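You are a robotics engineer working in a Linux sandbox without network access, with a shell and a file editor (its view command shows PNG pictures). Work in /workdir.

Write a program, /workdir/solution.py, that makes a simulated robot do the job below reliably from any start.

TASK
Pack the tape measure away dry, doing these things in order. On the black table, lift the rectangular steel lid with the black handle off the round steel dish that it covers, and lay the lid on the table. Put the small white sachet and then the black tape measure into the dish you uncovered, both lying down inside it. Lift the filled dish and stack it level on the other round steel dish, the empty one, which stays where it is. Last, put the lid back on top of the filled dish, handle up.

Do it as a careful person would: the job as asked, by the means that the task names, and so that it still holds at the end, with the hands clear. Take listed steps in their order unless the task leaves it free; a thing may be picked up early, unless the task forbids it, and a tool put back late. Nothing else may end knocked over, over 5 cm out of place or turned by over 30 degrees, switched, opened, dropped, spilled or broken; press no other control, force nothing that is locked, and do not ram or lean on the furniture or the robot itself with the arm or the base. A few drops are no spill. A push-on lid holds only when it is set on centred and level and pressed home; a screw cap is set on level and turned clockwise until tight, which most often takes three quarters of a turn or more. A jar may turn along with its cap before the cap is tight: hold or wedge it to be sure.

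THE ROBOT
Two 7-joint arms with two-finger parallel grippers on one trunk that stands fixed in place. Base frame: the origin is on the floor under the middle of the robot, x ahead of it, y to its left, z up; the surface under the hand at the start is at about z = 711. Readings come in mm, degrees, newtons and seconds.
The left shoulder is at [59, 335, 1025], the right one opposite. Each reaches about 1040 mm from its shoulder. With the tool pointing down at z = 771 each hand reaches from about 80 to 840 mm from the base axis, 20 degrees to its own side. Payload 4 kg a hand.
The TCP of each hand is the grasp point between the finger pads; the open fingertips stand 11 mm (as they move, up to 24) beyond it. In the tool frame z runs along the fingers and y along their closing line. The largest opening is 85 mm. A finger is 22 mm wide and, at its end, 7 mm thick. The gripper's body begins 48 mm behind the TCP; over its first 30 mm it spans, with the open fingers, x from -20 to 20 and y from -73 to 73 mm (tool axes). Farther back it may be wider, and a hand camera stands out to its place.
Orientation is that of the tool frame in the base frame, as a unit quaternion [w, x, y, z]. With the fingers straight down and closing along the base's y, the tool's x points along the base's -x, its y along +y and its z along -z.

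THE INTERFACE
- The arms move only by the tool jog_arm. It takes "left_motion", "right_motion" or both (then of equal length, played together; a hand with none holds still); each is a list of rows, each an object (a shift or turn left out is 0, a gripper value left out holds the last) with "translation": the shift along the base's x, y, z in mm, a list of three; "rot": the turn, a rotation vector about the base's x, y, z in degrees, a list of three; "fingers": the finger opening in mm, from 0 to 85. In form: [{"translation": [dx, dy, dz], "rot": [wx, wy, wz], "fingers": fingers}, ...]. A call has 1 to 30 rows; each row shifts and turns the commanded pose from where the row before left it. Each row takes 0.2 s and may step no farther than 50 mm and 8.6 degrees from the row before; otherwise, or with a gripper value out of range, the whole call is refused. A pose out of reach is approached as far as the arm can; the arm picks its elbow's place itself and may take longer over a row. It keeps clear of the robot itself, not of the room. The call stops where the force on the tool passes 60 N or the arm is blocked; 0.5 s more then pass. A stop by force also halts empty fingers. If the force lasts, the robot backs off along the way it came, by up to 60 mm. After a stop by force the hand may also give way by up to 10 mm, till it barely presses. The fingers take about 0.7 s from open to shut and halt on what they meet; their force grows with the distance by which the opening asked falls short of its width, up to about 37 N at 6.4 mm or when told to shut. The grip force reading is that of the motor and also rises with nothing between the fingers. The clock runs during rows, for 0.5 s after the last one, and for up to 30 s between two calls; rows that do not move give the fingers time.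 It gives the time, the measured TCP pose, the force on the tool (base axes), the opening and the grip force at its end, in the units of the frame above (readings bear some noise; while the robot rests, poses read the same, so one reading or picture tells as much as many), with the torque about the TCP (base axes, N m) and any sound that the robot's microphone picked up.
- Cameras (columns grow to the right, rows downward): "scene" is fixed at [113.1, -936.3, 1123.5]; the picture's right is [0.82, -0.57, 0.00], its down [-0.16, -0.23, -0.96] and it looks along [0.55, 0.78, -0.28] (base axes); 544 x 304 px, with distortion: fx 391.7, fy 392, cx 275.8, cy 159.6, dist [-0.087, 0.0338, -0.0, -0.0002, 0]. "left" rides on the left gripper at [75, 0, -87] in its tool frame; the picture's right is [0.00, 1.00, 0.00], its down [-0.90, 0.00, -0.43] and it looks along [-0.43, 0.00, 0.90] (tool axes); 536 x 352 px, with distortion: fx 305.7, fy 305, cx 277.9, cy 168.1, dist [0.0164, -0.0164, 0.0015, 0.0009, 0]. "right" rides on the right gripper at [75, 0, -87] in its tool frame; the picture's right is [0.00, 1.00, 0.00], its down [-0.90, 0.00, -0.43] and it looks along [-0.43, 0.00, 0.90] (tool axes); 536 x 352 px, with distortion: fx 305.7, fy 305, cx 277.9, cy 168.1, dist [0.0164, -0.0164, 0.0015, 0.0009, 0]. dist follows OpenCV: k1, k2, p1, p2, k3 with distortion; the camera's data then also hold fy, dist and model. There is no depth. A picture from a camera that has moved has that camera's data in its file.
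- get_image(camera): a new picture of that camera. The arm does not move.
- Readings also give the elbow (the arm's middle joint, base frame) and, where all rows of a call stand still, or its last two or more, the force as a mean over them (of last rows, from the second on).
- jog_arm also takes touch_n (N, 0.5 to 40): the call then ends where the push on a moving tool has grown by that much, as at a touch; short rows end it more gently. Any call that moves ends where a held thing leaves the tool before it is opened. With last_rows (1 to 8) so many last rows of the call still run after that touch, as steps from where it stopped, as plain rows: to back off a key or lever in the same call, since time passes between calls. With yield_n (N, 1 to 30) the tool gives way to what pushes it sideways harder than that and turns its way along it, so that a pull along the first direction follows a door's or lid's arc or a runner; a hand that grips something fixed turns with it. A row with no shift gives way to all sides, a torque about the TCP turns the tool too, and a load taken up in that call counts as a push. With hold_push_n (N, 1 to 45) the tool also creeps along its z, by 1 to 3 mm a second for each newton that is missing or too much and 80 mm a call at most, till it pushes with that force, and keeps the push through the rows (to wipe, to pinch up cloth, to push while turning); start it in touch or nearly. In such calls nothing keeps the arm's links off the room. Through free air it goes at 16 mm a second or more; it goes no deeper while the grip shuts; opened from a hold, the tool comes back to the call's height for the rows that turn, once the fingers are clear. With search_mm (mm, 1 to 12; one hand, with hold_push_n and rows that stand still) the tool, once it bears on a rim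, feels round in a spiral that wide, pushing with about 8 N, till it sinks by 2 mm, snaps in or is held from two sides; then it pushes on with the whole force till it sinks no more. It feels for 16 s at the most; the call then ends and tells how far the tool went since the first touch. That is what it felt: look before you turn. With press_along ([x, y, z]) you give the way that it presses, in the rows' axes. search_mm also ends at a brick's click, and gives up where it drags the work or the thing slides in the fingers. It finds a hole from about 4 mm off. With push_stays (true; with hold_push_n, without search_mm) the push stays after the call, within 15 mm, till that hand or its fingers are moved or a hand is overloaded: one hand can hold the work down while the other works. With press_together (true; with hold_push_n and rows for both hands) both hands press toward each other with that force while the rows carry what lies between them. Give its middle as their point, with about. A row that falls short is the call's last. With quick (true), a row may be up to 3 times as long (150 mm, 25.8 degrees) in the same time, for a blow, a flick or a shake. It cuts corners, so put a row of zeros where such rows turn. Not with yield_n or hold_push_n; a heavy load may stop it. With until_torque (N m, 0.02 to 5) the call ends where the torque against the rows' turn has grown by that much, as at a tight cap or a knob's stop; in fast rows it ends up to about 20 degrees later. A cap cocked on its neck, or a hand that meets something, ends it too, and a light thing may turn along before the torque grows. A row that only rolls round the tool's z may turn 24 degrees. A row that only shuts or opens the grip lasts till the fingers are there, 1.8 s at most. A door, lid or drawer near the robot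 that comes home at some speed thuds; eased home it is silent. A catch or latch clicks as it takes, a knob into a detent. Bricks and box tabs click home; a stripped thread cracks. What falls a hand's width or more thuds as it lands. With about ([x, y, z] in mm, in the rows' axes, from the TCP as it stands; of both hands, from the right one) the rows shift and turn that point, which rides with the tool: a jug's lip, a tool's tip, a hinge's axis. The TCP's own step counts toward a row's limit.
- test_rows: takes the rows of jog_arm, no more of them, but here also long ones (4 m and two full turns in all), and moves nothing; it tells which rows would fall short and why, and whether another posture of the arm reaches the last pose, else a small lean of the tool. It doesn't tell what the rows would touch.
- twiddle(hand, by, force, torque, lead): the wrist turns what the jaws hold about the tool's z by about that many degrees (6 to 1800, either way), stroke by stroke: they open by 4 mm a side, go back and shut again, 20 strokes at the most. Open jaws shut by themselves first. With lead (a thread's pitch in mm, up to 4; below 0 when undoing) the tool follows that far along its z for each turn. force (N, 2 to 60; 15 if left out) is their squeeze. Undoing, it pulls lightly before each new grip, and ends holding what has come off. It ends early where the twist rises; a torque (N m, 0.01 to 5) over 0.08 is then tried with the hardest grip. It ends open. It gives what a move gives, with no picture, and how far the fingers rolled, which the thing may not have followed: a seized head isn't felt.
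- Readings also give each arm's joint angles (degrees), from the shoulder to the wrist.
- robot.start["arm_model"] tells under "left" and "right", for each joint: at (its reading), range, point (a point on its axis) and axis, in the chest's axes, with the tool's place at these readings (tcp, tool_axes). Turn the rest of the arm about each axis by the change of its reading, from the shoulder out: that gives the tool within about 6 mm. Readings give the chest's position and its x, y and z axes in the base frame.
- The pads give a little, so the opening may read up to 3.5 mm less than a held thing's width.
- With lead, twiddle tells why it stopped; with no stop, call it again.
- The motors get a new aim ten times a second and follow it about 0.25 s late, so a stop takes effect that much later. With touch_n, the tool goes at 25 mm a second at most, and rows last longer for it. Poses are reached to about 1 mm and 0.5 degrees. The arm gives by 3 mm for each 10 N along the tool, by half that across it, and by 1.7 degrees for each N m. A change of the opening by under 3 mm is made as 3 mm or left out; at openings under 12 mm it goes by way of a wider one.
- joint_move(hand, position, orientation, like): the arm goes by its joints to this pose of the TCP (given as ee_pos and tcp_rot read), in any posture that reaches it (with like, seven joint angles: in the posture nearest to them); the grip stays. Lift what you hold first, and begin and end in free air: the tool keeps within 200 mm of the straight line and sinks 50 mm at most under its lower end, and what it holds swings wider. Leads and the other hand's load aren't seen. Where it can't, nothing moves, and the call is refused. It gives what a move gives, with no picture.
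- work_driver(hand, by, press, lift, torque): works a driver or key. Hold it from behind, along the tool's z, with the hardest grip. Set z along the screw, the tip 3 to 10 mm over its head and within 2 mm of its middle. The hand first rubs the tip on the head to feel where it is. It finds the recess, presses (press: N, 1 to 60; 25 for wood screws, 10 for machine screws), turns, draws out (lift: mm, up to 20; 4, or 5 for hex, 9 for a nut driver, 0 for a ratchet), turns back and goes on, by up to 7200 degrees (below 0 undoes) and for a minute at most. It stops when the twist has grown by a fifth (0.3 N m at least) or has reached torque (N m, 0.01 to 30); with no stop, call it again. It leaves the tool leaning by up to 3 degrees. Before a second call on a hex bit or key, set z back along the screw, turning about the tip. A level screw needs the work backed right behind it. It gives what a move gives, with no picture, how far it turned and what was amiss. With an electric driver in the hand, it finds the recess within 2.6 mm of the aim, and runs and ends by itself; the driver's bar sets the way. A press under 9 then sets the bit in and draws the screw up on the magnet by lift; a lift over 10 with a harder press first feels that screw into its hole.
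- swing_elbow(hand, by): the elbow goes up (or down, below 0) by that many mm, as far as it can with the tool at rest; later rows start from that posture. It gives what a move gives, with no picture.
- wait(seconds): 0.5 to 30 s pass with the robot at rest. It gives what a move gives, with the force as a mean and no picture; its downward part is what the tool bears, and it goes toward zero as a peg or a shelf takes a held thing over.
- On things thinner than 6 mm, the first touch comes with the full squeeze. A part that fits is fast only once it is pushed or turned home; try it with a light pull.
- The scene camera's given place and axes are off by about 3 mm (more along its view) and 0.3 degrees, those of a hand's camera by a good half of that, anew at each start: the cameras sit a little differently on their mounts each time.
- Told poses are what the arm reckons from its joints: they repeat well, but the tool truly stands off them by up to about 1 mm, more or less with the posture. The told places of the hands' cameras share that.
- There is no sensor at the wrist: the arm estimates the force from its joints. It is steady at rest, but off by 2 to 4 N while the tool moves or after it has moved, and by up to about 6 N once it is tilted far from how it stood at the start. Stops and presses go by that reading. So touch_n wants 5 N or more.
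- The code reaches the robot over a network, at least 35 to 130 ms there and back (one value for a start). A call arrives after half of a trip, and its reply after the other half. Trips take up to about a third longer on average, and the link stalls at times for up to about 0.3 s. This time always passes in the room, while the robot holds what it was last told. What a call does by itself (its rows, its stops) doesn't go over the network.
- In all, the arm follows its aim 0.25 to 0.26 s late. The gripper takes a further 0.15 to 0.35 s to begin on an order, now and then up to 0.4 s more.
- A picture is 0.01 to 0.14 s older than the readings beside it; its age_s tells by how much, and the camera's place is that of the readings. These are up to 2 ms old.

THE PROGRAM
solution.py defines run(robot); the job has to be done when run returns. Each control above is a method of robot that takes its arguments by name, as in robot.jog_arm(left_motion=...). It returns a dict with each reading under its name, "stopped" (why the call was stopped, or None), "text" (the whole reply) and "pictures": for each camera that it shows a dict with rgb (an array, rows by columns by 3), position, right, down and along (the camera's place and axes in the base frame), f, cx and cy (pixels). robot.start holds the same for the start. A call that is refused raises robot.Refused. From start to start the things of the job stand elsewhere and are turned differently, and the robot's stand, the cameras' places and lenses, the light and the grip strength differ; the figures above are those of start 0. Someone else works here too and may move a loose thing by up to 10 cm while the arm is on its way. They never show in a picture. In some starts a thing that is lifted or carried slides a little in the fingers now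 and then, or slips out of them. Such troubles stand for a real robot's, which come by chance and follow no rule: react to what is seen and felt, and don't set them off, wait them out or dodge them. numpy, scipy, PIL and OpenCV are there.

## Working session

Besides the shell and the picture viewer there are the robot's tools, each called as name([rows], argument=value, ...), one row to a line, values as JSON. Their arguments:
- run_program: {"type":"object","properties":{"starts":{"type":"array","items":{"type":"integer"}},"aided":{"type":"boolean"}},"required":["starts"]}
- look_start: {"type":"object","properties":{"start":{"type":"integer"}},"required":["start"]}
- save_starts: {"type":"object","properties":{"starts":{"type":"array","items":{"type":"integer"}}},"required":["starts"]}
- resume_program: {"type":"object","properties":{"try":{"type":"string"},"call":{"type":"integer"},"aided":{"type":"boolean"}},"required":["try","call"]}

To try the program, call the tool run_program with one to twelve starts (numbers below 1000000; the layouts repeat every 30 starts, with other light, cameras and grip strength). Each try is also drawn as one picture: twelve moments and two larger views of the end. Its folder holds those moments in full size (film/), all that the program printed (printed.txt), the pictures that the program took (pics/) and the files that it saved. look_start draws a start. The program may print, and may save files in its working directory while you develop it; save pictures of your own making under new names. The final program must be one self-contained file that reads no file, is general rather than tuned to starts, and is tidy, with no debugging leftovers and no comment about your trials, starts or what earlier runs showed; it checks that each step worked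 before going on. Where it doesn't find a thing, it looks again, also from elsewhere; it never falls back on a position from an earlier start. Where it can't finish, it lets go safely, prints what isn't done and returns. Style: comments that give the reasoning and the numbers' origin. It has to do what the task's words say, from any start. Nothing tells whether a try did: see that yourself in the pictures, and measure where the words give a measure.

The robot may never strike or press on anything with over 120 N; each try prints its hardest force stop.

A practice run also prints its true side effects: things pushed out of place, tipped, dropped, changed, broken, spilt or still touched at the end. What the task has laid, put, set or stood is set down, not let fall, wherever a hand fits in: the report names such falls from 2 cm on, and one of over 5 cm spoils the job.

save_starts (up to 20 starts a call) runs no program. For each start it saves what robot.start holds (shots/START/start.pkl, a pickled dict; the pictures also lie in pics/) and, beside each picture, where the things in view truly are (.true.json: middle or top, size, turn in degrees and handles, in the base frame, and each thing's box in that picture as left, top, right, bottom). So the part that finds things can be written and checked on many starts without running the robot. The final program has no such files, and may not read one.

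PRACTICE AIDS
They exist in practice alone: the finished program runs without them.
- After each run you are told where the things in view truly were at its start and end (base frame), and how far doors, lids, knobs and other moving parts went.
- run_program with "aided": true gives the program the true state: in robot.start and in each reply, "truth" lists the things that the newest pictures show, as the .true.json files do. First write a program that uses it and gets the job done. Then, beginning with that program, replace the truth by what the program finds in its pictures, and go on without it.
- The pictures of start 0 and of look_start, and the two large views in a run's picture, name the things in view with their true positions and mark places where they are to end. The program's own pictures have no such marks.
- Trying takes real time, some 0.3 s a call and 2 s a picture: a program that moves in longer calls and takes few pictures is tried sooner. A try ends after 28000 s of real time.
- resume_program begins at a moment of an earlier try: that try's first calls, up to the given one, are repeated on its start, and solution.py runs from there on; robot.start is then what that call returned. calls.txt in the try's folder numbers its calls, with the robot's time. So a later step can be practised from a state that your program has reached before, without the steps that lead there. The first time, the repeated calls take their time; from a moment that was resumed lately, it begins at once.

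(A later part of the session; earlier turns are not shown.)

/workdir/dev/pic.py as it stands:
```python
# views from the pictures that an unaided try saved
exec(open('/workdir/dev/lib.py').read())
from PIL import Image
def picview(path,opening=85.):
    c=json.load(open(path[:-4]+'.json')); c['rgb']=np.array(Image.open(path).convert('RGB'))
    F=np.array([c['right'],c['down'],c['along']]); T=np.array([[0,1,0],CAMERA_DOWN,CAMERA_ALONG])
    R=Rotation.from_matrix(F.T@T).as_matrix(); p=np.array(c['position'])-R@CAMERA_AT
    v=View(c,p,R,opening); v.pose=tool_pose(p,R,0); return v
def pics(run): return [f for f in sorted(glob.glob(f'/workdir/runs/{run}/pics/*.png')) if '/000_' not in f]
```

run_program(starts=[1206,1209,1212,1214,1215,1217,1218,1219,1222,1224,1226,1228])

```text
start 1206: the program ran to its end; ended at 310 s after 206 calls; force stops 0; side effects: none; picture: runs/038_start1206/film.png
truly, at the start (base frame, mm): parts bath lid middle [586.0, 63.0, 772.0], turned 90.0 degrees; black card table top [666.0, -66.0, 711.0], turned 90.0 degrees; desiccant sachet middle [898.0, 115.0, 713.0], turned 130.0 degrees; steel parts dish middle [586.0, 63.0, 732.0], turned 90.0 degrees; tape measure middle [507.0, -135.0, 728.0], turned 118.0 degrees; steel parts dish middle [535.0, 276.0, 732.0], turned 65.0 degrees; tape hook middle [522.0, -111.0, 725.0], slid to -0.0 (shut 0.0, open 210.0); yellow square head middle [388.0, -190.0, 721.0], slid to -0.0 (shut -20.0, open 301.0); square lock nut middle [379.0, -179.0, 724.0], turned to 180.0 degrees (shut 0.0, open 180.0); short bush bracket middle [377.0, -419.0, 780.0], turned to 0.0 degrees (shut 0.0, open 45.0); test supply middle [563.0, 540.0, 763.0], turned 90.0 degrees; mobile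 phone middle [681.0, -121.0, 716.0], turned 57.0 degrees; combination square middle [381.0, -40.0, 717.0], turned 76.0 degrees; blue bleed nipple cap middle [627.0, -470.0, 788.0], turned 99.0 degrees; sway bar middle [818.0, -490.0, 757.0], turned 99.0 degrees
truly, at the end (base frame, mm): parts bath lid middle [537.0, 277.0, 790.0], turned 90.0 degrees; black card table top [666.0, -66.0, 711.0], turned 90.0 degrees; steel parts dish middle [534.0, 276.0, 746.0], turned 123.0 degrees; steel parts dish middle [535.0, 276.0, 732.0], turned 65.0 degrees; short bush bracket middle [377.0, -419.0, 780.0], turned to 0.0 degrees (shut 0.0, open 45.0); blue bleed nipple cap middle [627.0, -470.0, 788.0], turned 99.0 degrees; test supply middle [563.0, 540.0, 763.0], turned 90.0 degrees; far sway bar arm middle [284.0, -544.0, 753.0], turned to -0.0 degrees (shut 0.0, open 25.0); test supply plug middle [417.0, 670.0, 811.0], turned 90.0 degrees; yellow square head middle [388.0, -190.0, 721.0], slid to -0.0 (shut -20.0, open 301.0); sway bar middle [818.0, -490.0, 757.0], turned 99.0 degrees
truly, parts that move: tape hook slides from 0 (shut) to 210 (open) mm: -0 at the start, -0 to -0 on the way, -0 at the end; yellow square head slides from -20 (shut) to 301 (open) mm: -0 at the start, -0 to -0 on the way, -0 at the end; square lock nut turns from 0 (shut) to 180 (open) degrees: 180 at the start, 180 to 180 on the way, 180 at the end; short bush bracket turns from 0 (shut) to 45 (open) degrees: 0 at the start, 0 to 0 on the way, 0 at the end; far sway bar arm turns from 0 (shut) to 25 (open) degrees: -0 at the start, -0 to -0 on the way, -0 at the end; tape lock slide slides from 0 (shut) to 6 (open) mm: 0 at the start, 0 to 0 on the way, 0 at the end; loom connector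 turns from -15 (shut) to 60 (open) degrees: -1.1 at the start, -1.1 to -1.1 on the way, -1.1 at the end; phone volume key slides from 0 (shut) to 1 (open) mm: -0 at the start, -0 to -0 on the way, -0 at the end
Trouble: the sachet is no longer under the hand.
The tape measure is packed away.

start 1209: the program ran to its end; ended at 288 s after 198 calls; force stops 0; side effects: none; picture: runs/038_start1209/film.png
truly, at the start (base frame, mm): parts bath lid middle [586.0, 63.0, 772.0], turned 90.0 degrees; black card table top [666.0, -66.0, 711.0], turned 90.0 degrees; desiccant sachet middle [725.0, 112.0, 713.0], turned 155.0 degrees; steel parts dish middle [586.0, 63.0, 732.0], turned 90.0 degrees; tape measure middle [485.0, -129.0, 728.0], turned -86.0 degrees; steel parts dish middle [886.0, 169.0, 732.0], turned -157.0 degrees; tape hook middle [462.0, -145.0, 725.0], slid to -0.0 (shut 0.0, open 210.0); tape lock slide middle [457.0, -127.0, 725.0], slid to 0.0 (shut 0.0, open 6.0); yellow square head middle [388.0, -190.0, 721.0], slid to 0.0 (shut -20.0, open 301.0); square lock nut middle [379.0, -179.0, 724.0], turned to 180.0 degrees (shut 0.0, open 180.0); short bush bracket middle [377.0, -419.0, 780.0], turned to 0.0 degrees (shut 0.0, open 45.0); mobile phone middle [681.0, -121.0, 716.0], turned 57.0 degrees; combination square middle [381.0, -40.0, 717.0], turned 76.0 degrees; sway bar middle [818.0, -490.0, 757.0], turned 99.0 degrees
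truly, at the end (base frame, mm): parts bath lid middle [887.0, 170.0, 790.0], turned -140.0 degrees; black card table top [666.0, -66.0, 711.0], turned 90.0 degrees; steel parts dish middle [886.0, 169.0, 746.0], turned 95.0 degrees; tape measure middle [882.0, 148.0, 756.0], turned 154.0 degrees; steel parts dish middle [886.0, 169.0, 732.0], turned -157.0 degrees; short bush bracket middle [377.0, -419.0, 780.0], turned to 0.0 degrees (shut 0.0, open 45.0); blue bleed nipple cap middle [627.0, -470.0, 788.0], turned 99.0 degrees; test supply middle [563.0, 540.0, 763.0], turned 90.0 degrees; far sway bar arm middle [284.0, -544.0, 753.0], turned to -0.0 degrees (shut 0.0, open 25.0); test supply plug middle [417.0, 670.0, 811.0], turned 90.0 degrees; yellow square head middle [388.0, -190.0, 721.0], slid to 0.0 (shut -20.0, open 301.0); test supply power key middle [645.0, 576.0, 738.0], slid to -0.0 (shut 0.0, open 2.0); sway bar middle [818.0, -490.0, 757.0], turned 99.0 degrees
truly, parts that move: tape hook slides from 0 (shut) to 210 (open) mm: -0 at the start, -0 to -0 on the way, -0 at the end; tape lock slide slides from 0 (shut) to 6 (open) mm: 0 at the start, 0 to 0 on the way, 0 at the end; yellow square head slides from -20 (shut) to 301 (open) mm: 0 at the start, 0 to 0 on the way, 0 at the end; square lock nut turns from 0 (shut) to 180 (open) degrees: 180 at the start, 180 to 180 on the way, 180 at the end; short bush bracket turns from 0 (shut) to 45 (open) degrees: 0 at the start, 0 to 0 on the way, 0 at the end; far sway bar arm turns from 0 (shut) to 25 (open) degrees: -0 at the start, -0 to -0 on the way, -0 at the end; test supply power key slides from 0 (shut) to 2 (open) mm: -0 at the start, -0 to -0 on the way, -0 at the end; phone volume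 key slides from 0 (shut) to 1 (open) mm: -0 at the start, -0 to -0 on the way, -0 at the end
The tape measure is packed away.

start 1212: the program ran to its end; ended at 299 s after 192 calls; force stops 0; side effects: none; picture: runs/038_start1212/film.png
truly, at the start (base frame, mm): parts bath lid middle [636.0, 64.0, 772.0], turned 90.0 degrees; black card table top [716.0, -66.0, 711.0], turned 90.0 degrees; desiccant sachet middle [968.0, -29.0, 713.0], turned -160.0 degrees; steel parts dish middle [636.0, 64.0, 732.0], turned 90.0 degrees; tape measure middle [564.0, -102.0, 728.0], turned 25.0 degrees; steel parts dish middle [853.0, 269.0, 732.0], turned -19.0 degrees; square lock nut middle [429.0, -178.0, 724.0], turned to 180.0 degrees (shut 0.0, open 180.0); yellow square head middle [438.0, -190.0, 721.0], slid to -0.0 (shut -20.0, open 301.0); tape lock slide middle [572.0, -129.0, 725.0], slid to 0.0 (shut 0.0, open 6.0); tape hook middle [587.0, -118.0, 725.0], slid to -0.0 (shut 0.0, open 210.0); short bush bracket middle [427.0, -419.0, 780.0], turned to 0.0 degrees (shut 0.0, open 45.0); combination square middle [431.0, -40.0, 717.0], turned 76.0 degrees; mobile phone middle [732.0, -121.0, 716.0], turned 57.0 degrees; test supply middle [613.0, 540.0, 763.0], turned 90.0 degrees
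truly, at the end (base frame, mm): parts bath lid middle [858.0, 264.0, 790.0], turned -119.0 degrees; black card table top [716.0, -66.0, 711.0], turned 90.0 degrees; steel parts dish middle [853.0, 269.0, 746.0], turned 93.0 degrees; steel parts dish middle [853.0, 269.0, 732.0], turned -19.0 degrees; short bush bracket middle [427.0, -419.0, 780.0], turned to 0.0 degrees (shut 0.0, open 45.0); far sway bar arm middle [334.0, -543.0, 753.0], turned to -0.0 degrees (shut 0.0, open 25.0); test supply plug middle [467.0, 670.0, 811.0], turned 90.0 degrees; test supply middle [613.0, 540.0, 763.0], turned 90.0 degrees; blue bleed nipple cap middle [677.0, -470.0, 788.0], turned 99.0 degrees; yellow square head middle [438.0, -190.0, 721.0], slid to -0.0 (shut -20.0, open 301.0)
truly, parts that move: square lock nut turns from 0 (shut) to 180 (open) degrees: 180 at the start, 180 to 180 on the way, 180 at the end; yellow square head slides from -20 (shut) to 301 (open) mm: -0 at the start, -0 to -0 on the way, -0 at the end; tape lock slide slides from 0 (shut) to 6 (open) mm: 0 at the start, 0 to 0 on the way, 0 at the end; tape hook slides from 0 (shut) to 210 (open) mm: -0 at the start, -0 to -0 on the way, -0 at the end; short bush bracket turns from 0 (shut) to 45 (open) degrees: 0 at the start, 0 to 0 on the way, 0 at the end; far sway bar arm turns from 0 (shut) to 25 (open) degrees: -0 at the start, -0 to -0 on the way, -0 at the end; test supply power key slides from 0 (shut) to 2 (open) mm: -0 at the start, -0 to -0 on the way, -0 at the end; loom connector turns from -15 (shut) to 60 (open) degrees: -1.1 at the start, -1.1 to -1.1 on the way, -1.1 at the end
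The tape measure is packed away.

start 1214: the program ran to its end; ended at 324 s after 202 calls; force stops 0; side effects: none; picture: runs/038_start1214/film.png
truly, at the start (base frame, mm): parts bath lid middle [586.0, 64.0, 772.0], turned 90.0 degrees; black card table top [666.0, -66.0, 711.0], turned 90.0 degrees; desiccant sachet middle [968.0, 170.0, 713.0], turned -56.0 degrees; steel parts dish middle [586.0, 64.0, 732.0], turned 90.0 degrees; tape measure middle [495.0, -88.0, 728.0], turned 17.0 degrees; steel parts dish middle [582.0, 277.0, 732.0], turned -31.0 degrees; square lock nut middle [379.0, -178.0, 724.0], turned to 180.0 degrees (shut 0.0, open 180.0); tape lock slide middle [500.0, -115.0, 725.0], slid to 0.0 (shut 0.0, open 6.0); yellow square head middle [388.0, -190.0, 721.0], slid to -0.0 (shut -20.0, open 301.0); tape hook middle [516.0, -106.0, 725.0], slid to -0.0 (shut 0.0, open 210.0); combination square middle [381.0, -40.0, 717.0], turned 76.0 degrees; test supply middle [563.0, 540.0, 763.0], turned 90.0 degrees; short bush bracket middle [377.0, -419.0, 780.0], turned to 0.0 degrees (shut 0.0, open 45.0); mobile phone middle [682.0, -121.0, 716.0], turned 57.0 degrees
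truly, at the end (base frame, mm): parts bath lid middle [580.0, 278.0, 790.0], turned 130.0 degrees; black card table top [666.0, -66.0, 711.0], turned 90.0 degrees; steel parts dish middle [582.0, 277.0, 746.0], turned 84.0 degrees; steel parts dish middle [582.0, 277.0, 732.0], turned -31.0 degrees; short bush bracket middle [377.0, -419.0, 780.0], turned to 0.0 degrees (shut 0.0, open 45.0); blue bleed nipple cap middle [627.0, -470.0, 788.0], turned 99.0 degrees; test supply middle [563.0, 540.0, 763.0], turned 90.0 degrees; far sway bar arm middle [284.0, -543.0, 753.0], turned to -0.0 degrees (shut 0.0, open 25.0); test supply plug middle [417.0, 670.0, 811.0], turned 90.0 degrees; yellow square head middle [388.0, -190.0, 721.0], slid to -0.0 (shut -20.0, open 301.0); sway bar middle [819.0, -490.0, 757.0], turned 99.0 degrees
truly, parts that move: square lock nut turns from 0 (shut) to 180 (open) degrees: 180 at the start, 180 to 180 on the way, 180 at the end; tape lock slide slides from 0 (shut) to 6 (open) mm: 0 at the start, 0 to 0 on the way, 0 at the end; yellow square head slides from -20 (shut) to 301 (open) mm: -0 at the start, -0 to -0 on the way, -0 at the end; tape hook slides from 0 (shut) to 210 (open) mm: -0 at the start, -0 to -0 on the way, -0 at the end; short bush bracket turns from 0 (shut) to 45 (open) degrees: 0 at the start, 0 to 0 on the way, 0 at the end; far sway bar arm turns from 0 (shut) to 25 (open) degrees: -0 at the start, -0 to -0 on the way, -0 at the end; loom connector turns from -15 (shut) to 60 (open) degrees: -1.1 at the start, -1.1 to -1.1 on the way, -1.1 at the end; phone volume key slides from 0 (shut) to 1 (open) mm: -0 at the start, -0 to -0 on the way, -0 at the end
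Trouble: the lid is no longer under the hand.
The tape measure is packed away.

start 1215: the program ran to its end; ended at 267 s after 180 calls; force stops 0; side effects: none; picture: runs/038_start1215/film.png
truly, at the start (base frame, mm): parts bath lid middle [536.0, 63.0, 772.0], turned 90.0 degrees; black card table top [616.0, -66.0, 711.0], turned 90.0 degrees; desiccant sachet middle [805.0, 100.0, 713.0], turned 29.0 degrees; steel parts dish middle [536.0, 63.0, 732.0], turned 90.0 degrees; tape measure middle [472.0, -114.0, 728.0], turned -163.0 degrees; steel parts dish middle [848.0, 220.0, 732.0], turned 4.0 degrees; tape hook middle [451.0, -95.0, 725.0], slid to -0.0 (shut 0.0, open 210.0); tape lock slide middle [467.0, -86.0, 725.0], slid to 0.0 (shut 0.0, open 6.0); mobile phone middle [631.0, -121.0, 716.0], turned 57.0 degrees; yellow square head middle [338.0, -190.0, 721.0], slid to -0.0 (shut -20.0, open 301.0); test supply middle [513.0, 540.0, 763.0], turned 90.0 degrees; combination square middle [331.0, -40.0, 717.0], turned 76.0 degrees; short bush bracket middle [327.0, -419.0, 780.0], turned to 0.0 degrees (shut 0.0, open 45.0); sway bar middle [768.0, -490.0, 757.0], turned 99.0 degrees; loom connector middle [828.0, -320.0, 802.0], turned to -1.1 degrees (shut -15.0, open 60.0); test supply power key middle [595.0, 576.0, 738.0], slid to -0.0 (shut 0.0, open 2.0)
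truly, at the end (base frame, mm): parts bath lid middle [848.0, 223.0, 790.0], turned 131.0 degrees; black card table top [616.0, -66.0, 711.0], turned 90.0 degrees; steel parts dish middle [846.0, 223.0, 746.0], turned 133.0 degrees; tape measure middle [858.0, 241.0, 756.0], turned -16.0 degrees; steel parts dish middle [846.0, 223.0, 732.0], turned 4.0 degrees; short bush bracket middle [327.0, -419.0, 780.0], turned to 0.0 degrees (shut 0.0, open 45.0); blue bleed nipple cap middle [577.0, -470.0, 788.0], turned 99.0 degrees; test supply middle [513.0, 540.0, 763.0], turned 90.0 degrees; test supply plug middle [367.0, 670.0, 811.0], turned 90.0 degrees; far sway bar arm middle [234.0, -544.0, 753.0], turned to -0.0 degrees (shut 0.0, open 25.0); yellow square head middle [338.0, -190.0, 721.0], slid to -0.0 (shut -20.0, open 301.0); test supply power key middle [595.0, 576.0, 738.0], slid to -0.0 (shut 0.0, open 2.0); sway bar middle [768.0, -490.0, 757.0], turned 99.0 degrees
truly, parts that move: tape hook slides from 0 (shut) to 210 (open) mm: -0 at the start, -0 to -0 on the way, -0 at the end; tape lock slide slides from 0 (shut) to 6 (open) mm: 0 at the start, 0 to 0 on the way, 0 at the end; yellow square head slides from -20 (shut) to 301 (open) mm: -0 at the start, -0 to -0 on the way, -0 at the end; short bush bracket turns from 0 (shut) to 45 (open) degrees: 0 at the start, 0 to 0 on the way, 0 at the end; loom connector turns from -15 (shut) to 60 (open) degrees: -1.1 at the start, -1.1 to -1.1 on the way, -1.1 at the end; test supply power key slides from 0 (shut) to 2 (open) mm: -0 at the start, -0 to -0 on the way, -0 at the end; far sway bar arm turns from 0 (shut) to 25 (open) degrees: -0 at the start, -0 to -0 on the way, -0 at the end; square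 lock nut turns from 0 (shut) to 180 (open) degrees: 180 at the start, 180 to 180 on the way, 180 at the end
The tape measure is packed away.

start 1217: the program ran to its end; ended at 366 s after 254 calls; force stops 0; side effects: none; picture: runs/038_start1217/film.png
truly, at the start (base frame, mm): parts bath lid middle [586.0, 64.0, 772.0], turned 90.0 degrees; black card table top [666.0, -66.0, 711.0], turned 90.0 degrees; desiccant sachet middle [745.0, 176.0, 713.0], turned -85.0 degrees; steel parts dish middle [586.0, 64.0, 732.0], turned 90.0 degrees; tape measure middle [493.0, -115.0, 728.0], turned -120.0 degrees; steel parts dish middle [923.0, 234.0, 732.0], turned -39.0 degrees; tape lock slide middle [471.0, -98.0, 725.0], slid to 0.0 (shut 0.0, open 6.0); tape hook middle [465.0, -115.0, 725.0], slid to -0.0 (shut 0.0, open 210.0); square lock nut middle [379.0, -178.0, 724.0], turned to 180.0 degrees (shut 0.0, open 180.0); combination square middle [381.0, -40.0, 717.0], turned 76.0 degrees; yellow square head middle [388.0, -190.0, 721.0], slid to -0.0 (shut -20.0, open 301.0); test supply middle [563.0, 540.0, 763.0], turned 90.0 degrees; test supply power key middle [645.0, 576.0, 738.0], slid to -0.0 (shut 0.0, open 2.0); mobile phone middle [682.0, -121.0, 716.0], turned 57.0 degrees; red test probe middle [800.0, 497.0, 722.0], turned -90.0 degrees; short bush bracket middle [377.0, -419.0, 780.0], turned to 0.0 degrees (shut 0.0, open 45.0)
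truly, at the end (base frame, mm): parts bath lid middle [932.0, 235.0, 790.0], turned 139.0 degrees; black card table top [666.0, -66.0, 711.0], turned 90.0 degrees; desiccant sachet middle [958.0, 258.0, 741.0], turned -123.0 degrees; steel parts dish middle [930.0, 232.0, 746.0], turned 87.0 degrees; steel parts dish middle [930.0, 232.0, 732.0], turned -39.0 degrees; short bush bracket middle [377.0, -419.0, 780.0], turned to 0.0 degrees (shut 0.0, open 45.0); blue bleed nipple cap middle [627.0, -470.0, 788.0], turned 99.0 degrees; test supply middle [563.0, 540.0, 763.0], turned 90.0 degrees; far sway bar arm middle [284.0, -543.0, 753.0], turned to -0.0 degrees (shut 0.0, open 25.0); test supply plug middle [417.0, 670.0, 811.0], turned 90.0 degrees; yellow square head middle [388.0, -190.0, 721.0], slid to -0.0 (shut -20.0, open 301.0); test supply cord middle [447.0, 643.0, 731.0]; test supply power key middle [645.0, 576.0, 738.0], slid to -0.0 (shut 0.0, open 2.0); sway bar middle [819.0, -490.0, 757.0], turned 99.0 degrees
truly, parts that move: tape lock slide slides from 0 (shut) to 6 (open) mm: 0 at the start, 0 to 0 on the way, 0 at the end; tape hook slides from 0 (shut) to 210 (open) mm: -0 at the start, -0 to -0 on the way, -0 at the end; square lock nut turns from 0 (shut) to 180 (open) degrees: 180 at the start, 180 to 180 on the way, 180 at the end; yellow square head slides from -20 (shut) to 301 (open) mm: -0 at the start, -0 to -0 on the way, -0 at the end; test supply power key slides from 0 (shut) to 2 (open) mm: -0 at the start, -0 to -0 on the way, -0 at the end; short bush bracket turns from 0 (shut) to 45 (open) degrees: 0 at the start, 0 to 0 on the way, 0 at the end; far sway bar arm turns from 0 (shut) to 25 (open) degrees: -0 at the start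, -0 to -0 on the way, -0 at the end; loom connector turns from -15 (shut) to 60 (open) degrees: -1.1 at the start, -1.1 to -1.1 on the way, -1.1 at the end
Trouble: the sachet slipped out of the fingers.
Trouble: the dish slid in the fingers.
Trouble: the lid slipped out of the fingers.
Trouble: the lid is not between the fingers.
The tape measure is packed away.

start 1218: the program ran to its end; ended at 313 s after 209 calls; force stops 0; side effects: none; picture: runs/038_start1218/film.png
truly, at the start (base frame, mm): parts bath lid middle [536.0, 63.0, 772.0], turned 90.0 degrees; black card table top [616.0, -66.0, 711.0], turned 90.0 degrees; desiccant sachet middle [712.0, 191.0, 713.0], turned 178.0 degrees; steel parts dish middle [536.0, 63.0, 732.0], turned 90.0 degrees; tape measure middle [465.0, -132.0, 728.0], turned 124.0 degrees; steel parts dish middle [859.0, 173.0, 732.0], turned -163.0 degrees; tape hook middle [477.0, -106.0, 725.0], slid to -0.0 (shut 0.0, open 210.0); tape lock slide middle [490.0, -119.0, 725.0], slid to 0.0 (shut 0.0, open 6.0); square lock nut middle [329.0, -179.0, 724.0], turned to 180.0 degrees (shut 0.0, open 180.0); yellow square head middle [338.0, -190.0, 721.0], slid to -0.0 (shut -20.0, open 301.0); combination square middle [331.0, -40.0, 717.0], turned 76.0 degrees; mobile phone middle [631.0, -121.0, 716.0], turned 57.0 degrees; test supply middle [513.0, 540.0, 763.0], turned 90.0 degrees; short bush bracket middle [327.0, -419.0, 780.0], turned to 0.0 degrees (shut 0.0, open 45.0)
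truly, at the end (base frame, mm): parts bath lid middle [862.0, 173.0, 790.0], turned -110.0 degrees; black card table top [616.0, -66.0, 711.0], turned 90.0 degrees; steel parts dish middle [859.0, 173.0, 746.0], turned 94.0 degrees; tape measure middle [859.0, 151.0, 756.0], turned -178.0 degrees; steel parts dish middle [859.0, 173.0, 732.0], turned -163.0 degrees; short bush bracket middle [327.0, -419.0, 780.0], turned to 0.0 degrees (shut 0.0, open 45.0); blue bleed nipple cap middle [577.0, -470.0, 788.0], turned 99.0 degrees; test supply middle [513.0, 540.0, 763.0], turned 90.0 degrees; test supply plug middle [367.0, 670.0, 811.0], turned 90.0 degrees; far sway bar arm middle [234.0, -544.0, 753.0], turned to -0.0 degrees (shut 0.0, open 25.0); yellow square head middle [338.0, -190.0, 721.0], slid to -0.0 (shut -20.0, open 301.0); test supply power key middle [595.0, 576.0, 738.0], slid to -0.0 (shut 0.0, open 2.0); sway bar middle [768.0, -490.0, 757.0], turned 99.0 degrees; red test probe middle [750.0, 497.0, 722.0], turned -90.0 degrees
truly, parts that move: tape hook slides from 0 (shut) to 210 (open) mm: -0 at the start, -0 to -0 on the way, -0 at the end; tape lock slide slides from 0 (shut) to 6 (open) mm: 0 at the start, 0 to 0 on the way, 0 at the end; square lock nut turns from 0 (shut) to 180 (open) degrees: 180 at the start, 180 to 180 on the way, 180 at the end; yellow square head slides from -20 (shut) to 301 (open) mm: -0 at the start, -0 to -0 on the way, -0 at the end; short bush bracket turns from 0 (shut) to 45 (open) degrees: 0 at the start, 0 to 0 on the way, 0 at the end; far sway bar arm turns from 0 (shut) to 25 (open) degrees: -0 at the start, -0 to -0 on the way, -0 at the end; test supply power key slides from 0 (shut) to 2 (open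) mm: -0 at the start, -0 to -0 on the way, -0 at the end; phone power key slides from 0 (shut) to 1 (open) mm: -0 at the start, -0 to -0 on the way, -0 at the end
Trouble: the tape slipped out of the fingers.
The tape measure is packed away.

start 1219: the program ran to its end; ended at 285 s after 189 calls; force stops 0; side effects: none; picture: runs/038_start1219/film.png
truly, at the start (base frame, mm): parts bath lid middle [586.0, 113.0, 772.0], turned 90.0 degrees; black card table top [666.0, -16.0, 711.0], turned 90.0 degrees; desiccant sachet middle [878.0, 82.0, 713.0], turned 126.0 degrees; steel parts dish middle [586.0, 113.0, 732.0], turned 90.0 degrees; tape measure middle [529.0, -56.0, 728.0], turned -121.0 degrees; steel parts dish middle [624.0, 313.0, 732.0], turned -83.0 degrees; test supply middle [563.0, 590.0, 763.0], turned 90.0 degrees; tape hook middle [501.0, -56.0, 725.0], slid to -0.0 (shut 0.0, open 210.0); tape lock slide middle [507.0, -39.0, 725.0], slid to 0.0 (shut 0.0, open 6.0); square lock nut middle [379.0, -129.0, 724.0], turned to 180.0 degrees (shut 0.0, open 180.0); yellow square head middle [388.0, -140.0, 721.0], slid to -0.0 (shut -20.0, open 301.0); combination square middle [381.0, 10.0, 717.0], turned 76.0 degrees; short bush bracket middle [377.0, -369.0, 780.0], turned to 0.0 degrees (shut 0.0, open 45.0); mobile phone middle [681.0, -71.0, 716.0], turned 57.0 degrees; test supply plug middle [417.0, 720.0, 811.0], turned 90.0 degrees; red test probe middle [800.0, 547.0, 722.0], turned -90.0 degrees
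truly, at the end (base frame, mm): parts bath lid middle [624.0, 315.0, 790.0], turned 90.0 degrees; black card table top [666.0, -16.0, 711.0], turned 90.0 degrees; steel parts dish middle [623.0, 313.0, 746.0], turned 114.0 degrees; steel parts dish middle [624.0, 314.0, 732.0], turned -82.0 degrees; short bush bracket middle [377.0, -369.0, 780.0], turned to 0.0 degrees (shut 0.0, open 45.0); blue bleed nipple cap middle [627.0, -420.0, 788.0], turned 99.0 degrees; far sway bar arm middle [284.0, -494.0, 753.0], turned to -0.0 degrees (shut 0.0, open 25.0); test supply middle [563.0, 590.0, 763.0], turned 90.0 degrees; test supply plug middle [417.0, 720.0, 811.0], turned 90.0 degrees; yellow square head middle [388.0, -140.0, 721.0], slid to -0.0 (shut -20.0, open 301.0); sway bar middle [818.0, -440.0, 757.0], turned 99.0 degrees
truly, parts that move: tape hook slides from 0 (shut) to 210 (open) mm: -0 at the start, -0 to -0 on the way, -0 at the end; tape lock slide slides from 0 (shut) to 6 (open) mm: 0 at the start, 0 to 0 on the way, 0 at the end; square lock nut turns from 0 (shut) to 180 (open) degrees: 180 at the start, 180 to 180 on the way, 180 at the end; yellow square head slides from -20 (shut) to 301 (open) mm: -0 at the start, -0 to -0 on the way, -0 at the end; short bush bracket turns from 0 (shut) to 45 (open) degrees: 0 at the start, 0 to 0 on the way, 0 at the end; far sway bar arm turns from 0 (shut) to 25 (open) degrees: -0 at the start, -0 to -0 on the way, -0 at the end; phone power key slides from 0 (shut) to 1 (open) mm: -0 at the start, -0 to -0 on the way, -0 at the end; phone volume key slides from 0 (shut) to 1 (open) mm: -0 at the start, -0 to -0 on the way, -0 at the end
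The tape measure is packed away.

start 1222: the program ran to its end; ended at 316 s after 213 calls; force stops 0; side effects: none; picture: runs/038_start1222/film.png
truly, at the start (base frame, mm): parts bath lid middle [636.0, 63.0, 772.0], turned 90.0 degrees; black card table top [716.0, -66.0, 711.0], turned 90.0 degrees; desiccant sachet middle [988.0, 133.0, 713.0], turned -19.0 degrees; steel parts dish middle [636.0, 63.0, 732.0], turned 90.0 degrees; tape measure middle [586.0, -143.0, 728.0], turned 109.0 degrees; steel parts dish middle [876.0, 285.0, 732.0], turned -66.0 degrees; square lock nut middle [429.0, -179.0, 724.0], turned to 180.0 degrees (shut 0.0, open 180.0); yellow square head middle [438.0, -190.0, 721.0], slid to -0.0 (shut -20.0, open 301.0); short bush bracket middle [427.0, -419.0, 780.0], turned to 0.0 degrees (shut 0.0, open 45.0); combination square middle [431.0, -40.0, 717.0], turned 76.0 degrees; test supply middle [613.0, 540.0, 763.0], turned 90.0 degrees; mobile phone middle [731.0, -121.0, 716.0], turned 57.0 degrees; blue bleed nipple cap middle [677.0, -470.0, 788.0], turned 99.0 degrees
truly, at the end (base frame, mm): parts bath lid middle [880.0, 282.0, 790.0], turned -100.0 degrees; black card table top [716.0, -66.0, 711.0], turned 90.0 degrees; steel parts dish middle [876.0, 285.0, 746.0], turned 166.0 degrees; tape measure middle [860.0, 282.0, 756.0], turned 108.0 degrees; steel parts dish middle [876.0, 285.0, 732.0], turned -66.0 degrees; short bush bracket middle [427.0, -419.0, 780.0], turned to 0.0 degrees (shut 0.0, open 45.0); far sway bar arm middle [334.0, -544.0, 753.0], turned to -0.0 degrees (shut 0.0, open 25.0); test supply middle [613.0, 540.0, 763.0], turned 90.0 degrees; blue bleed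 nipple cap middle [677.0, -470.0, 788.0], turned 99.0 degrees; yellow square head middle [438.0, -190.0, 721.0], slid to -0.0 (shut -20.0, open 301.0); square lock nut middle [429.0, -179.0, 724.0], turned to 180.0 degrees (shut 0.0, open 180.0); test supply cord middle [497.0, 643.0, 731.0]
truly, parts that move: square lock nut turns from 0 (shut) to 180 (open) degrees: 180 at the start, 180 to 180 on the way, 180 at the end; yellow square head slides from -20 (shut) to 301 (open) mm: -0 at the start, -0 to -0 on the way, -0 at the end; short bush bracket turns from 0 (shut) to 45 (open) degrees: 0 at the start, 0 to 0 on the way, 0 at the end; far sway bar arm turns from 0 (shut) to 25 (open) degrees: -0 at the start, -0 to -0 on the way, -0 at the end; tape lock slide slides from 0 (shut) to 6 (open) mm: 0 at the start, 0 to 0 on the way, 0 at the end; tape hook slides from 0 (shut) to 210 (open) mm: -0 at the start, -0 to -0 on the way, -0 at the end; test supply power key slides from 0 (shut) to 2 (open) mm: -0 at the start, -0 to -0 on the way, -0 at the end; loom connector turns from -15 (shut) to 60 (open) degrees: -1.1 at the start, -1.1 to -1.1 on the way, -1.1 at the end
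Trouble: the sachet is no longer under the hand.
The tape measure is packed away.

start 1224: the program ran to its end; ended at 331 s after 227 calls; force stops 0; side effects: none; picture: runs/038_start1224/film.png
truly, at the start (base frame, mm): parts bath lid middle [814.0, 36.0, 772.0], turned -90.0 degrees; black card table top [734.0, 166.0, 711.0], turned -90.0 degrees; desiccant sachet middle [561.0, 60.0, 713.0], turned -15.0 degrees; steel parts dish middle [814.0, 36.0, 732.0], turned -90.0 degrees; tape measure middle [910.0, 176.0, 728.0], turned -79.0 degrees; steel parts dish middle [448.0, -119.0, 732.0], turned 66.0 degrees; loom connector middle [522.0, 420.0, 802.0], turned to -1.1 degrees (shut -15.0, open 60.0); loom tail middle [477.0, 473.0, 800.0], turned to 0.0 degrees (shut -50.0, open 50.0); long bush bracket middle [368.0, 415.0, 768.0], turned to -0.0 degrees (shut 0.0, open 60.0); caliper slider middle [447.0, 247.0, 719.0], slid to 55.0 (shut 0.0, open 150.0); dial caliper middle [429.0, 255.0, 714.0], turned -170.0 degrees; caliper thumb wheel middle [417.0, 255.0, 715.0], turned to 573.0 degrees (shut -20.0, open 1600.0); caliper lock screw middle [437.0, 225.0, 716.0], turned to 0.0 degrees (shut 0.0, open 120.0); sway bar middle [582.0, 590.0, 757.0], turned -81.0 degrees; red test probe middle [600.0, -397.0, 722.0], turned 90.0 degrees; phone power key middle [674.0, 224.0, 717.0], slid to -0.0 (shut 0.0, open 1.0)
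truly, at the end (base frame, mm): parts bath lid middle [447.0, -109.0, 790.0], turned -90.0 degrees; black card table top [734.0, 166.0, 711.0], turned -90.0 degrees; steel parts dish middle [448.0, -119.0, 746.0], turned -113.0 degrees; steel parts dish middle [448.0, -119.0, 732.0], turned 66.0 degrees; loom tail middle [477.0, 473.0, 800.0], turned to 0.0 degrees (shut -50.0, open 50.0); loom connector middle [522.0, 420.0, 802.0], turned to -1.1 degrees (shut -15.0, open 60.0); long bush bracket middle [368.0, 415.0, 768.0], turned to -0.0 degrees (shut 0.0, open 60.0); caliper thumb wheel middle [417.0, 255.0, 715.0], turned to 573.0 degrees (shut -20.0, open 1600.0); caliper slider middle [447.0, 247.0, 719.0], slid to 55.0 (shut 0.0, open 150.0); dial caliper middle [429.0, 255.0, 714.0], turned -170.0 degrees; sway bar middle [582.0, 590.0, 757.0], turned -81.0 degrees; red test probe middle [600.0, -397.0, 722.0], turned 90.0 degrees; caliper lock screw middle [437.0, 225.0, 716.0], turned to 0.0 degrees (shut 0.0, open 120.0); two-core probe lead middle [668.0, -558.0, 714.0]; blue bleed nipple cap middle [773.0, 570.0, 788.0], turned -81.0 degrees
truly, parts that move: loom connector turns from -15 (shut) to 60 (open) degrees: -1.1 at the start, -1.1 to -1.1 on the way, -1.1 at the end; loom tail turns from -50 (shut) to 50 (open) degrees: 0 at the start, 0 to 0 on the way, 0 at the end; long bush bracket turns from 0 (shut) to 60 (open) degrees: -0 at the start, -0 to -0 on the way, -0 at the end; caliper slider slides from 0 (shut) to 150 (open) mm: 55 at the start, 55 to 55 on the way, 55 at the end; caliper thumb wheel turns from -20 (shut) to 1600 (open) degrees: 573 at the start, 573 to 573 on the way, 573 at the end; caliper lock screw turns from 0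 (shut) to 120 (open) degrees: 0 at the start, 0 to 0 on the way, 0 at the end; phone power key slides from 0 (shut) to 1 (open) mm: -0 at the start, -0 to -0 on the way, -0 at the end; phone volume key slides from 0 (shut) to 1 (open) mm: -0 at the start, -0 to -0 on the way, -0 at the end
Trouble: the lid is not between the fingers.
The tape measure is packed away.

start 1226: the program ran to its end; ended at 328 s after 226 calls; force stops 0; side effects: none; picture: runs/038_start1226/film.png
truly, at the start (base frame, mm): parts bath lid middle [586.0, 63.0, 772.0], turned 90.0 degrees; black card table top [666.0, -66.0, 711.0], turned 90.0 degrees; desiccant sachet middle [884.0, 16.0, 713.0], turned 143.0 degrees; steel parts dish middle [586.0, 63.0, 732.0], turned 90.0 degrees; tape measure middle [505.0, -145.0, 728.0], turned 89.0 degrees; steel parts dish middle [937.0, 216.0, 732.0], turned 131.0 degrees; tape hook middle [529.0, -131.0, 725.0], slid to -0.0 (shut 0.0, open 210.0); yellow square head middle [388.0, -190.0, 721.0], slid to 0.0 (shut -20.0, open 301.0); square lock nut middle [379.0, -179.0, 724.0], turned to 180.0 degrees (shut 0.0, open 180.0); short bush bracket middle [377.0, -419.0, 780.0], turned to 0.0 degrees (shut 0.0, open 45.0); mobile phone middle [681.0, -121.0, 716.0], turned 57.0 degrees; combination square middle [381.0, -40.0, 717.0], turned 76.0 degrees; blue bleed nipple cap middle [627.0, -470.0, 788.0], turned 99.0 degrees; sway bar middle [818.0, -490.0, 757.0], turned 99.0 degrees; test supply middle [563.0, 540.0, 763.0], turned 90.0 degrees; loom connector middle [878.0, -320.0, 802.0], turned to -1.1 degrees (shut -15.0, open 60.0)
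truly, at the end (base frame, mm): parts bath lid middle [937.0, 215.0, 790.0], turned 160.0 degrees; black card table top [666.0, -66.0, 711.0], turned 90.0 degrees; steel parts dish middle [937.0, 216.0, 746.0], turned 77.0 degrees; steel parts dish middle [937.0, 216.0, 732.0], turned 131.0 degrees; short bush bracket middle [377.0, -419.0, 780.0], turned to 0.0 degrees (shut 0.0, open 45.0); blue bleed nipple cap middle [627.0, -470.0, 788.0], turned 99.0 degrees; test supply middle [563.0, 540.0, 763.0], turned 90.0 degrees; far sway bar arm middle [284.0, -544.0, 753.0], turned to -0.0 degrees (shut 0.0, open 25.0); yellow square head middle [388.0, -190.0, 721.0], slid to 0.0 (shut -20.0, open 301.0); square lock nut middle [379.0, -179.0, 724.0], turned to 180.0 degrees (shut 0.0, open 180.0); test supply cord middle [447.0, 643.0, 731.0]; sway bar middle [818.0, -490.0, 757.0], turned 99.0 degrees
truly, parts that move: tape hook slides from 0 (shut) to 210 (open) mm: -0 at the start, -0 to -0 on the way, -0 at the end; yellow square head slides from -20 (shut) to 301 (open) mm: 0 at the start, 0 to 0 on the way, 0 at the end; square lock nut turns from 0 (shut) to 180 (open) degrees: 180 at the start, 180 to 180 on the way, 180 at the end; short bush bracket turns from 0 (shut) to 45 (open) degrees: 0 at the start, 0 to 0 on the way, 0 at the end; loom connector turns from -15 (shut) to 60 (open) degrees: -1.1 at the start, -1.1 to -1.1 on the way, -1.1 at the end; far sway bar arm turns from 0 (shut) to 25 (open) degrees: -0 at the start, -0 to -0 on the way, -0 at the end; tape lock slide slides from 0 (shut) to 6 (open) mm: 0 at the start, 0 to 0 on the way, 0 at the end; phone volume key slides from 0 (shut) to 1 (open) mm: -0 at the start, -0 to -0 on the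 way, -0 at the end
Trouble: the sachet slipped out of the fingers.
The tape measure is packed away.

start 1228: the program ran to its end; ended at 304 s after 183 calls; force stops 0; side effects: none; picture: runs/038_start1228/film.png
truly, at the start (base frame, mm): parts bath lid middle [536.0, 63.0, 772.0], turned 90.0 degrees; black card table top [616.0, -66.0, 711.0], turned 90.0 degrees; desiccant sachet middle [968.0, 103.0, 713.0], turned -84.0 degrees; steel parts dish middle [536.0, 63.0, 732.0], turned 90.0 degrees; tape measure middle [449.0, -65.0, 728.0], turned 23.0 degrees; steel parts dish middle [746.0, 217.0, 732.0], turned -178.0 degrees; tape lock slide middle [456.0, -92.0, 725.0], slid to 0.0 (shut 0.0, open 6.0); tape hook middle [472.0, -82.0, 725.0], slid to -0.0 (shut 0.0, open 210.0); mobile phone middle [631.0, -121.0, 716.0], turned 57.0 degrees; yellow square head middle [338.0, -190.0, 721.0], slid to 0.0 (shut -20.0, open 301.0); test supply middle [513.0, 540.0, 763.0], turned 90.0 degrees; short bush bracket middle [327.0, -419.0, 780.0], turned to 0.0 degrees (shut 0.0, open 45.0); combination square middle [331.0, -40.0, 717.0], turned 76.0 degrees; sway bar middle [768.0, -490.0, 757.0], turned 99.0 degrees; loom connector middle [828.0, -320.0, 802.0], turned to -1.1 degrees (shut -15.0, open 60.0); test supply power key middle [595.0, 576.0, 738.0], slid to -0.0 (shut 0.0, open 2.0)
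truly, at the end (base frame, mm): parts bath lid middle [740.0, 217.0, 790.0], turned 180.0 degrees; black card table top [616.0, -66.0, 711.0], turned 90.0 degrees; steel parts dish middle [745.0, 216.0, 746.0], turned 110.0 degrees; steel parts dish middle [745.0, 216.0, 732.0], turned -178.0 degrees; short bush bracket middle [327.0, -419.0, 780.0], turned to 0.0 degrees (shut 0.0, open 45.0); blue bleed nipple cap middle [577.0, -470.0, 788.0], turned 99.0 degrees; test supply middle [513.0, 540.0, 763.0], turned 90.0 degrees; test supply plug middle [367.0, 670.0, 811.0], turned 90.0 degrees; far sway bar arm middle [234.0, -544.0, 753.0], turned to -0.0 degrees (shut 0.0, open 25.0); yellow square head middle [338.0, -190.0, 721.0], slid to 0.0 (shut -20.0, open 301.0); test supply power key middle [595.0, 576.0, 738.0], slid to -0.0 (shut 0.0, open 2.0); test supply cord middle [397.0, 643.0, 731.0]; sway bar middle [768.0, -490.0, 757.0], turned 99.0 degrees; red test probe middle [750.0, 497.0, 722.0], turned -90.0 degrees
truly, parts that move: tape lock slide slides from 0 (shut) to 6 (open) mm: 0 at the start, 0 to 0 on the way, 0 at the end; tape hook slides from 0 (shut) to 210 (open) mm: -0 at the start, -0 to -0 on the way, -0 at the end; yellow square head slides from -20 (shut) to 301 (open) mm: 0 at the start, 0 to 0 on the way, 0 at the end; short bush bracket turns from 0 (shut) to 45 (open) degrees: 0 at the start, 0 to 0 on the way, 0 at the end; loom connector turns from -15 (shut) to 60 (open) degrees: -1.1 at the start, -1.1 to -1.1 on the way, -1.1 at the end; test supply power key slides from 0 (shut) to 2 (open) mm: -0 at the start, -0 to -0 on the way, -0 at the end; far sway bar arm turns from 0 (shut) to 25 (open) degrees: -0 at the start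, -0 to -0 on the way, -0 at the end; square lock nut turns from 0 (shut) to 180 (open) degrees: 180 at the start, 180 to 180 on the way, 180 at the end
The tape measure is packed away.
```

```bash
cd /workdir && cat dev/ends.py && python3 dev/ends.py 038 && cmp solution.py dev/final_v4.py && echo same
```

```text
# for each unaided try: the last open view of the stacked dish, and the last view
exec(open('/workdir/dev/pic.py').read())
from multiprocessing import Pool
def crop(v,at):
    c=v.project(at+30*UP); r=int(115*v.picture['f']/np.linalg.norm(at+30*UP-v.position))
    im=np.pad(v.rgb.astype(np.uint8),((300,300),(300,300),(0,0)))
    x,y=(c+300).astype(int); return cv2.resize(im[y-r:y+r,x-r:x+r],(190,190),interpolation=cv2.INTER_AREA)
def one(run):
    P=pics(run); last=picview(P[-1]); z=TABLE+60
    c=last.position+last.frame[2]*(z-last.position[2])/last.frame[2][2]
    lid=refine(search('lid','lid',last,z,c[:2]-90,c[:2]+90)[0],[last],(3,)*6)
    at=np.array([*lid.at[:2],TABLE+14]); best=None
    for f in P[::-1][1:]:
        v=picview(f)
        u=v.project(at)
        if not(100<u[0]<440 and 60<u[1]<280) or np.linalg.norm(v.position-at)<215: continue
        t=refine(search('tape','tape',v,TABLE+28,at[:2]-40,at[:2]+40)[0],[v],(3,3,0,3,0,0))
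        if t.score>0.66: best=v; break
    d=refine(Thing('dish',at),[best],(3,)*6)
    im=np.hstack([crop(best,at),crop(last,at)]); cv2.putText(im,run[-4:],(3,14),0,.5,(255,255,0),1)
    return im,f"{run} dish tilt {d.tilt:.1f} lid tilt {lid.tilt:.1f} off {lid.apart(d):.1f}"
runs=sorted(os.path.basename(r) for r in glob.glob(f'/workdir/runs/{sys.argv[1]}_*'))
with Pool(2) as P: R=P.map(one,runs)
print('\n'.join(r[1] for r in R)); ims=[r[0] for r in R]; ims+=[ims[0]*0]*(-len(ims)%3)
Image.fromarray(np.vstack([np.hstack(ims[i:i+3]) for i in range(0,len(ims),3)])).save('/workdir/dev/v.png')
038_start1206 dish tilt 1.2 lid tilt 2.9 off 1.2
038_start1209 dish tilt 0.4 lid tilt 2.2 off 1.0
038_start1212 dish tilt 1.6 lid tilt 2.0 off 2.6
038_start1214 dish tilt 0.6 lid tilt 2.9 off 2.3
038_start1215 dish tilt 0.4 lid tilt 2.1 off 1.8
038_start1217 dish tilt 1.4 lid tilt 1.9 off 1.4
038_start1218 dish tilt 0.7 lid tilt 2.5 off 4.7
038_start1219 dish tilt 0.3 lid tilt 1.8 off 2.1
038_start1222 dish tilt 0.8 lid tilt 2.1 off 5.4
038_start1224 dish tilt 1.2 lid tilt 2.3 off 2.4
038_start1226 dish tilt 0.3 lid tilt 2.2 off 1.4
038_start1228 dish tilt 0.8 lid tilt 2.1 off 0.8
same
```

View /workdir/dev/v.png

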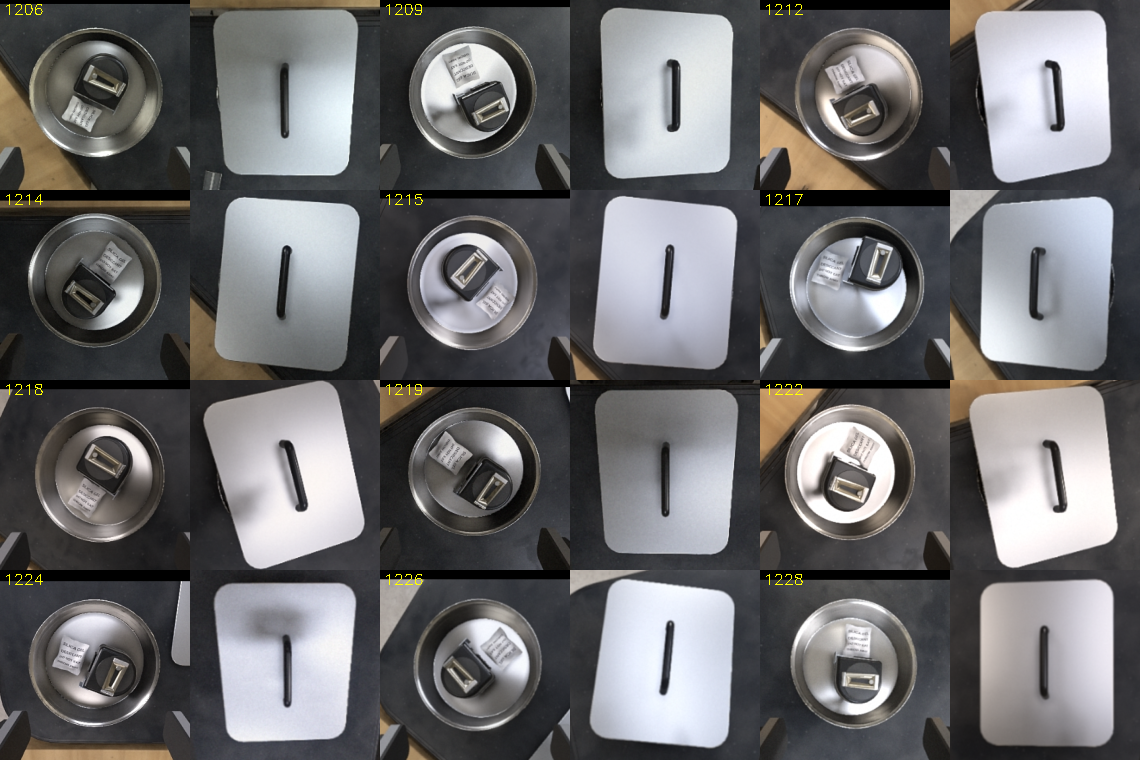

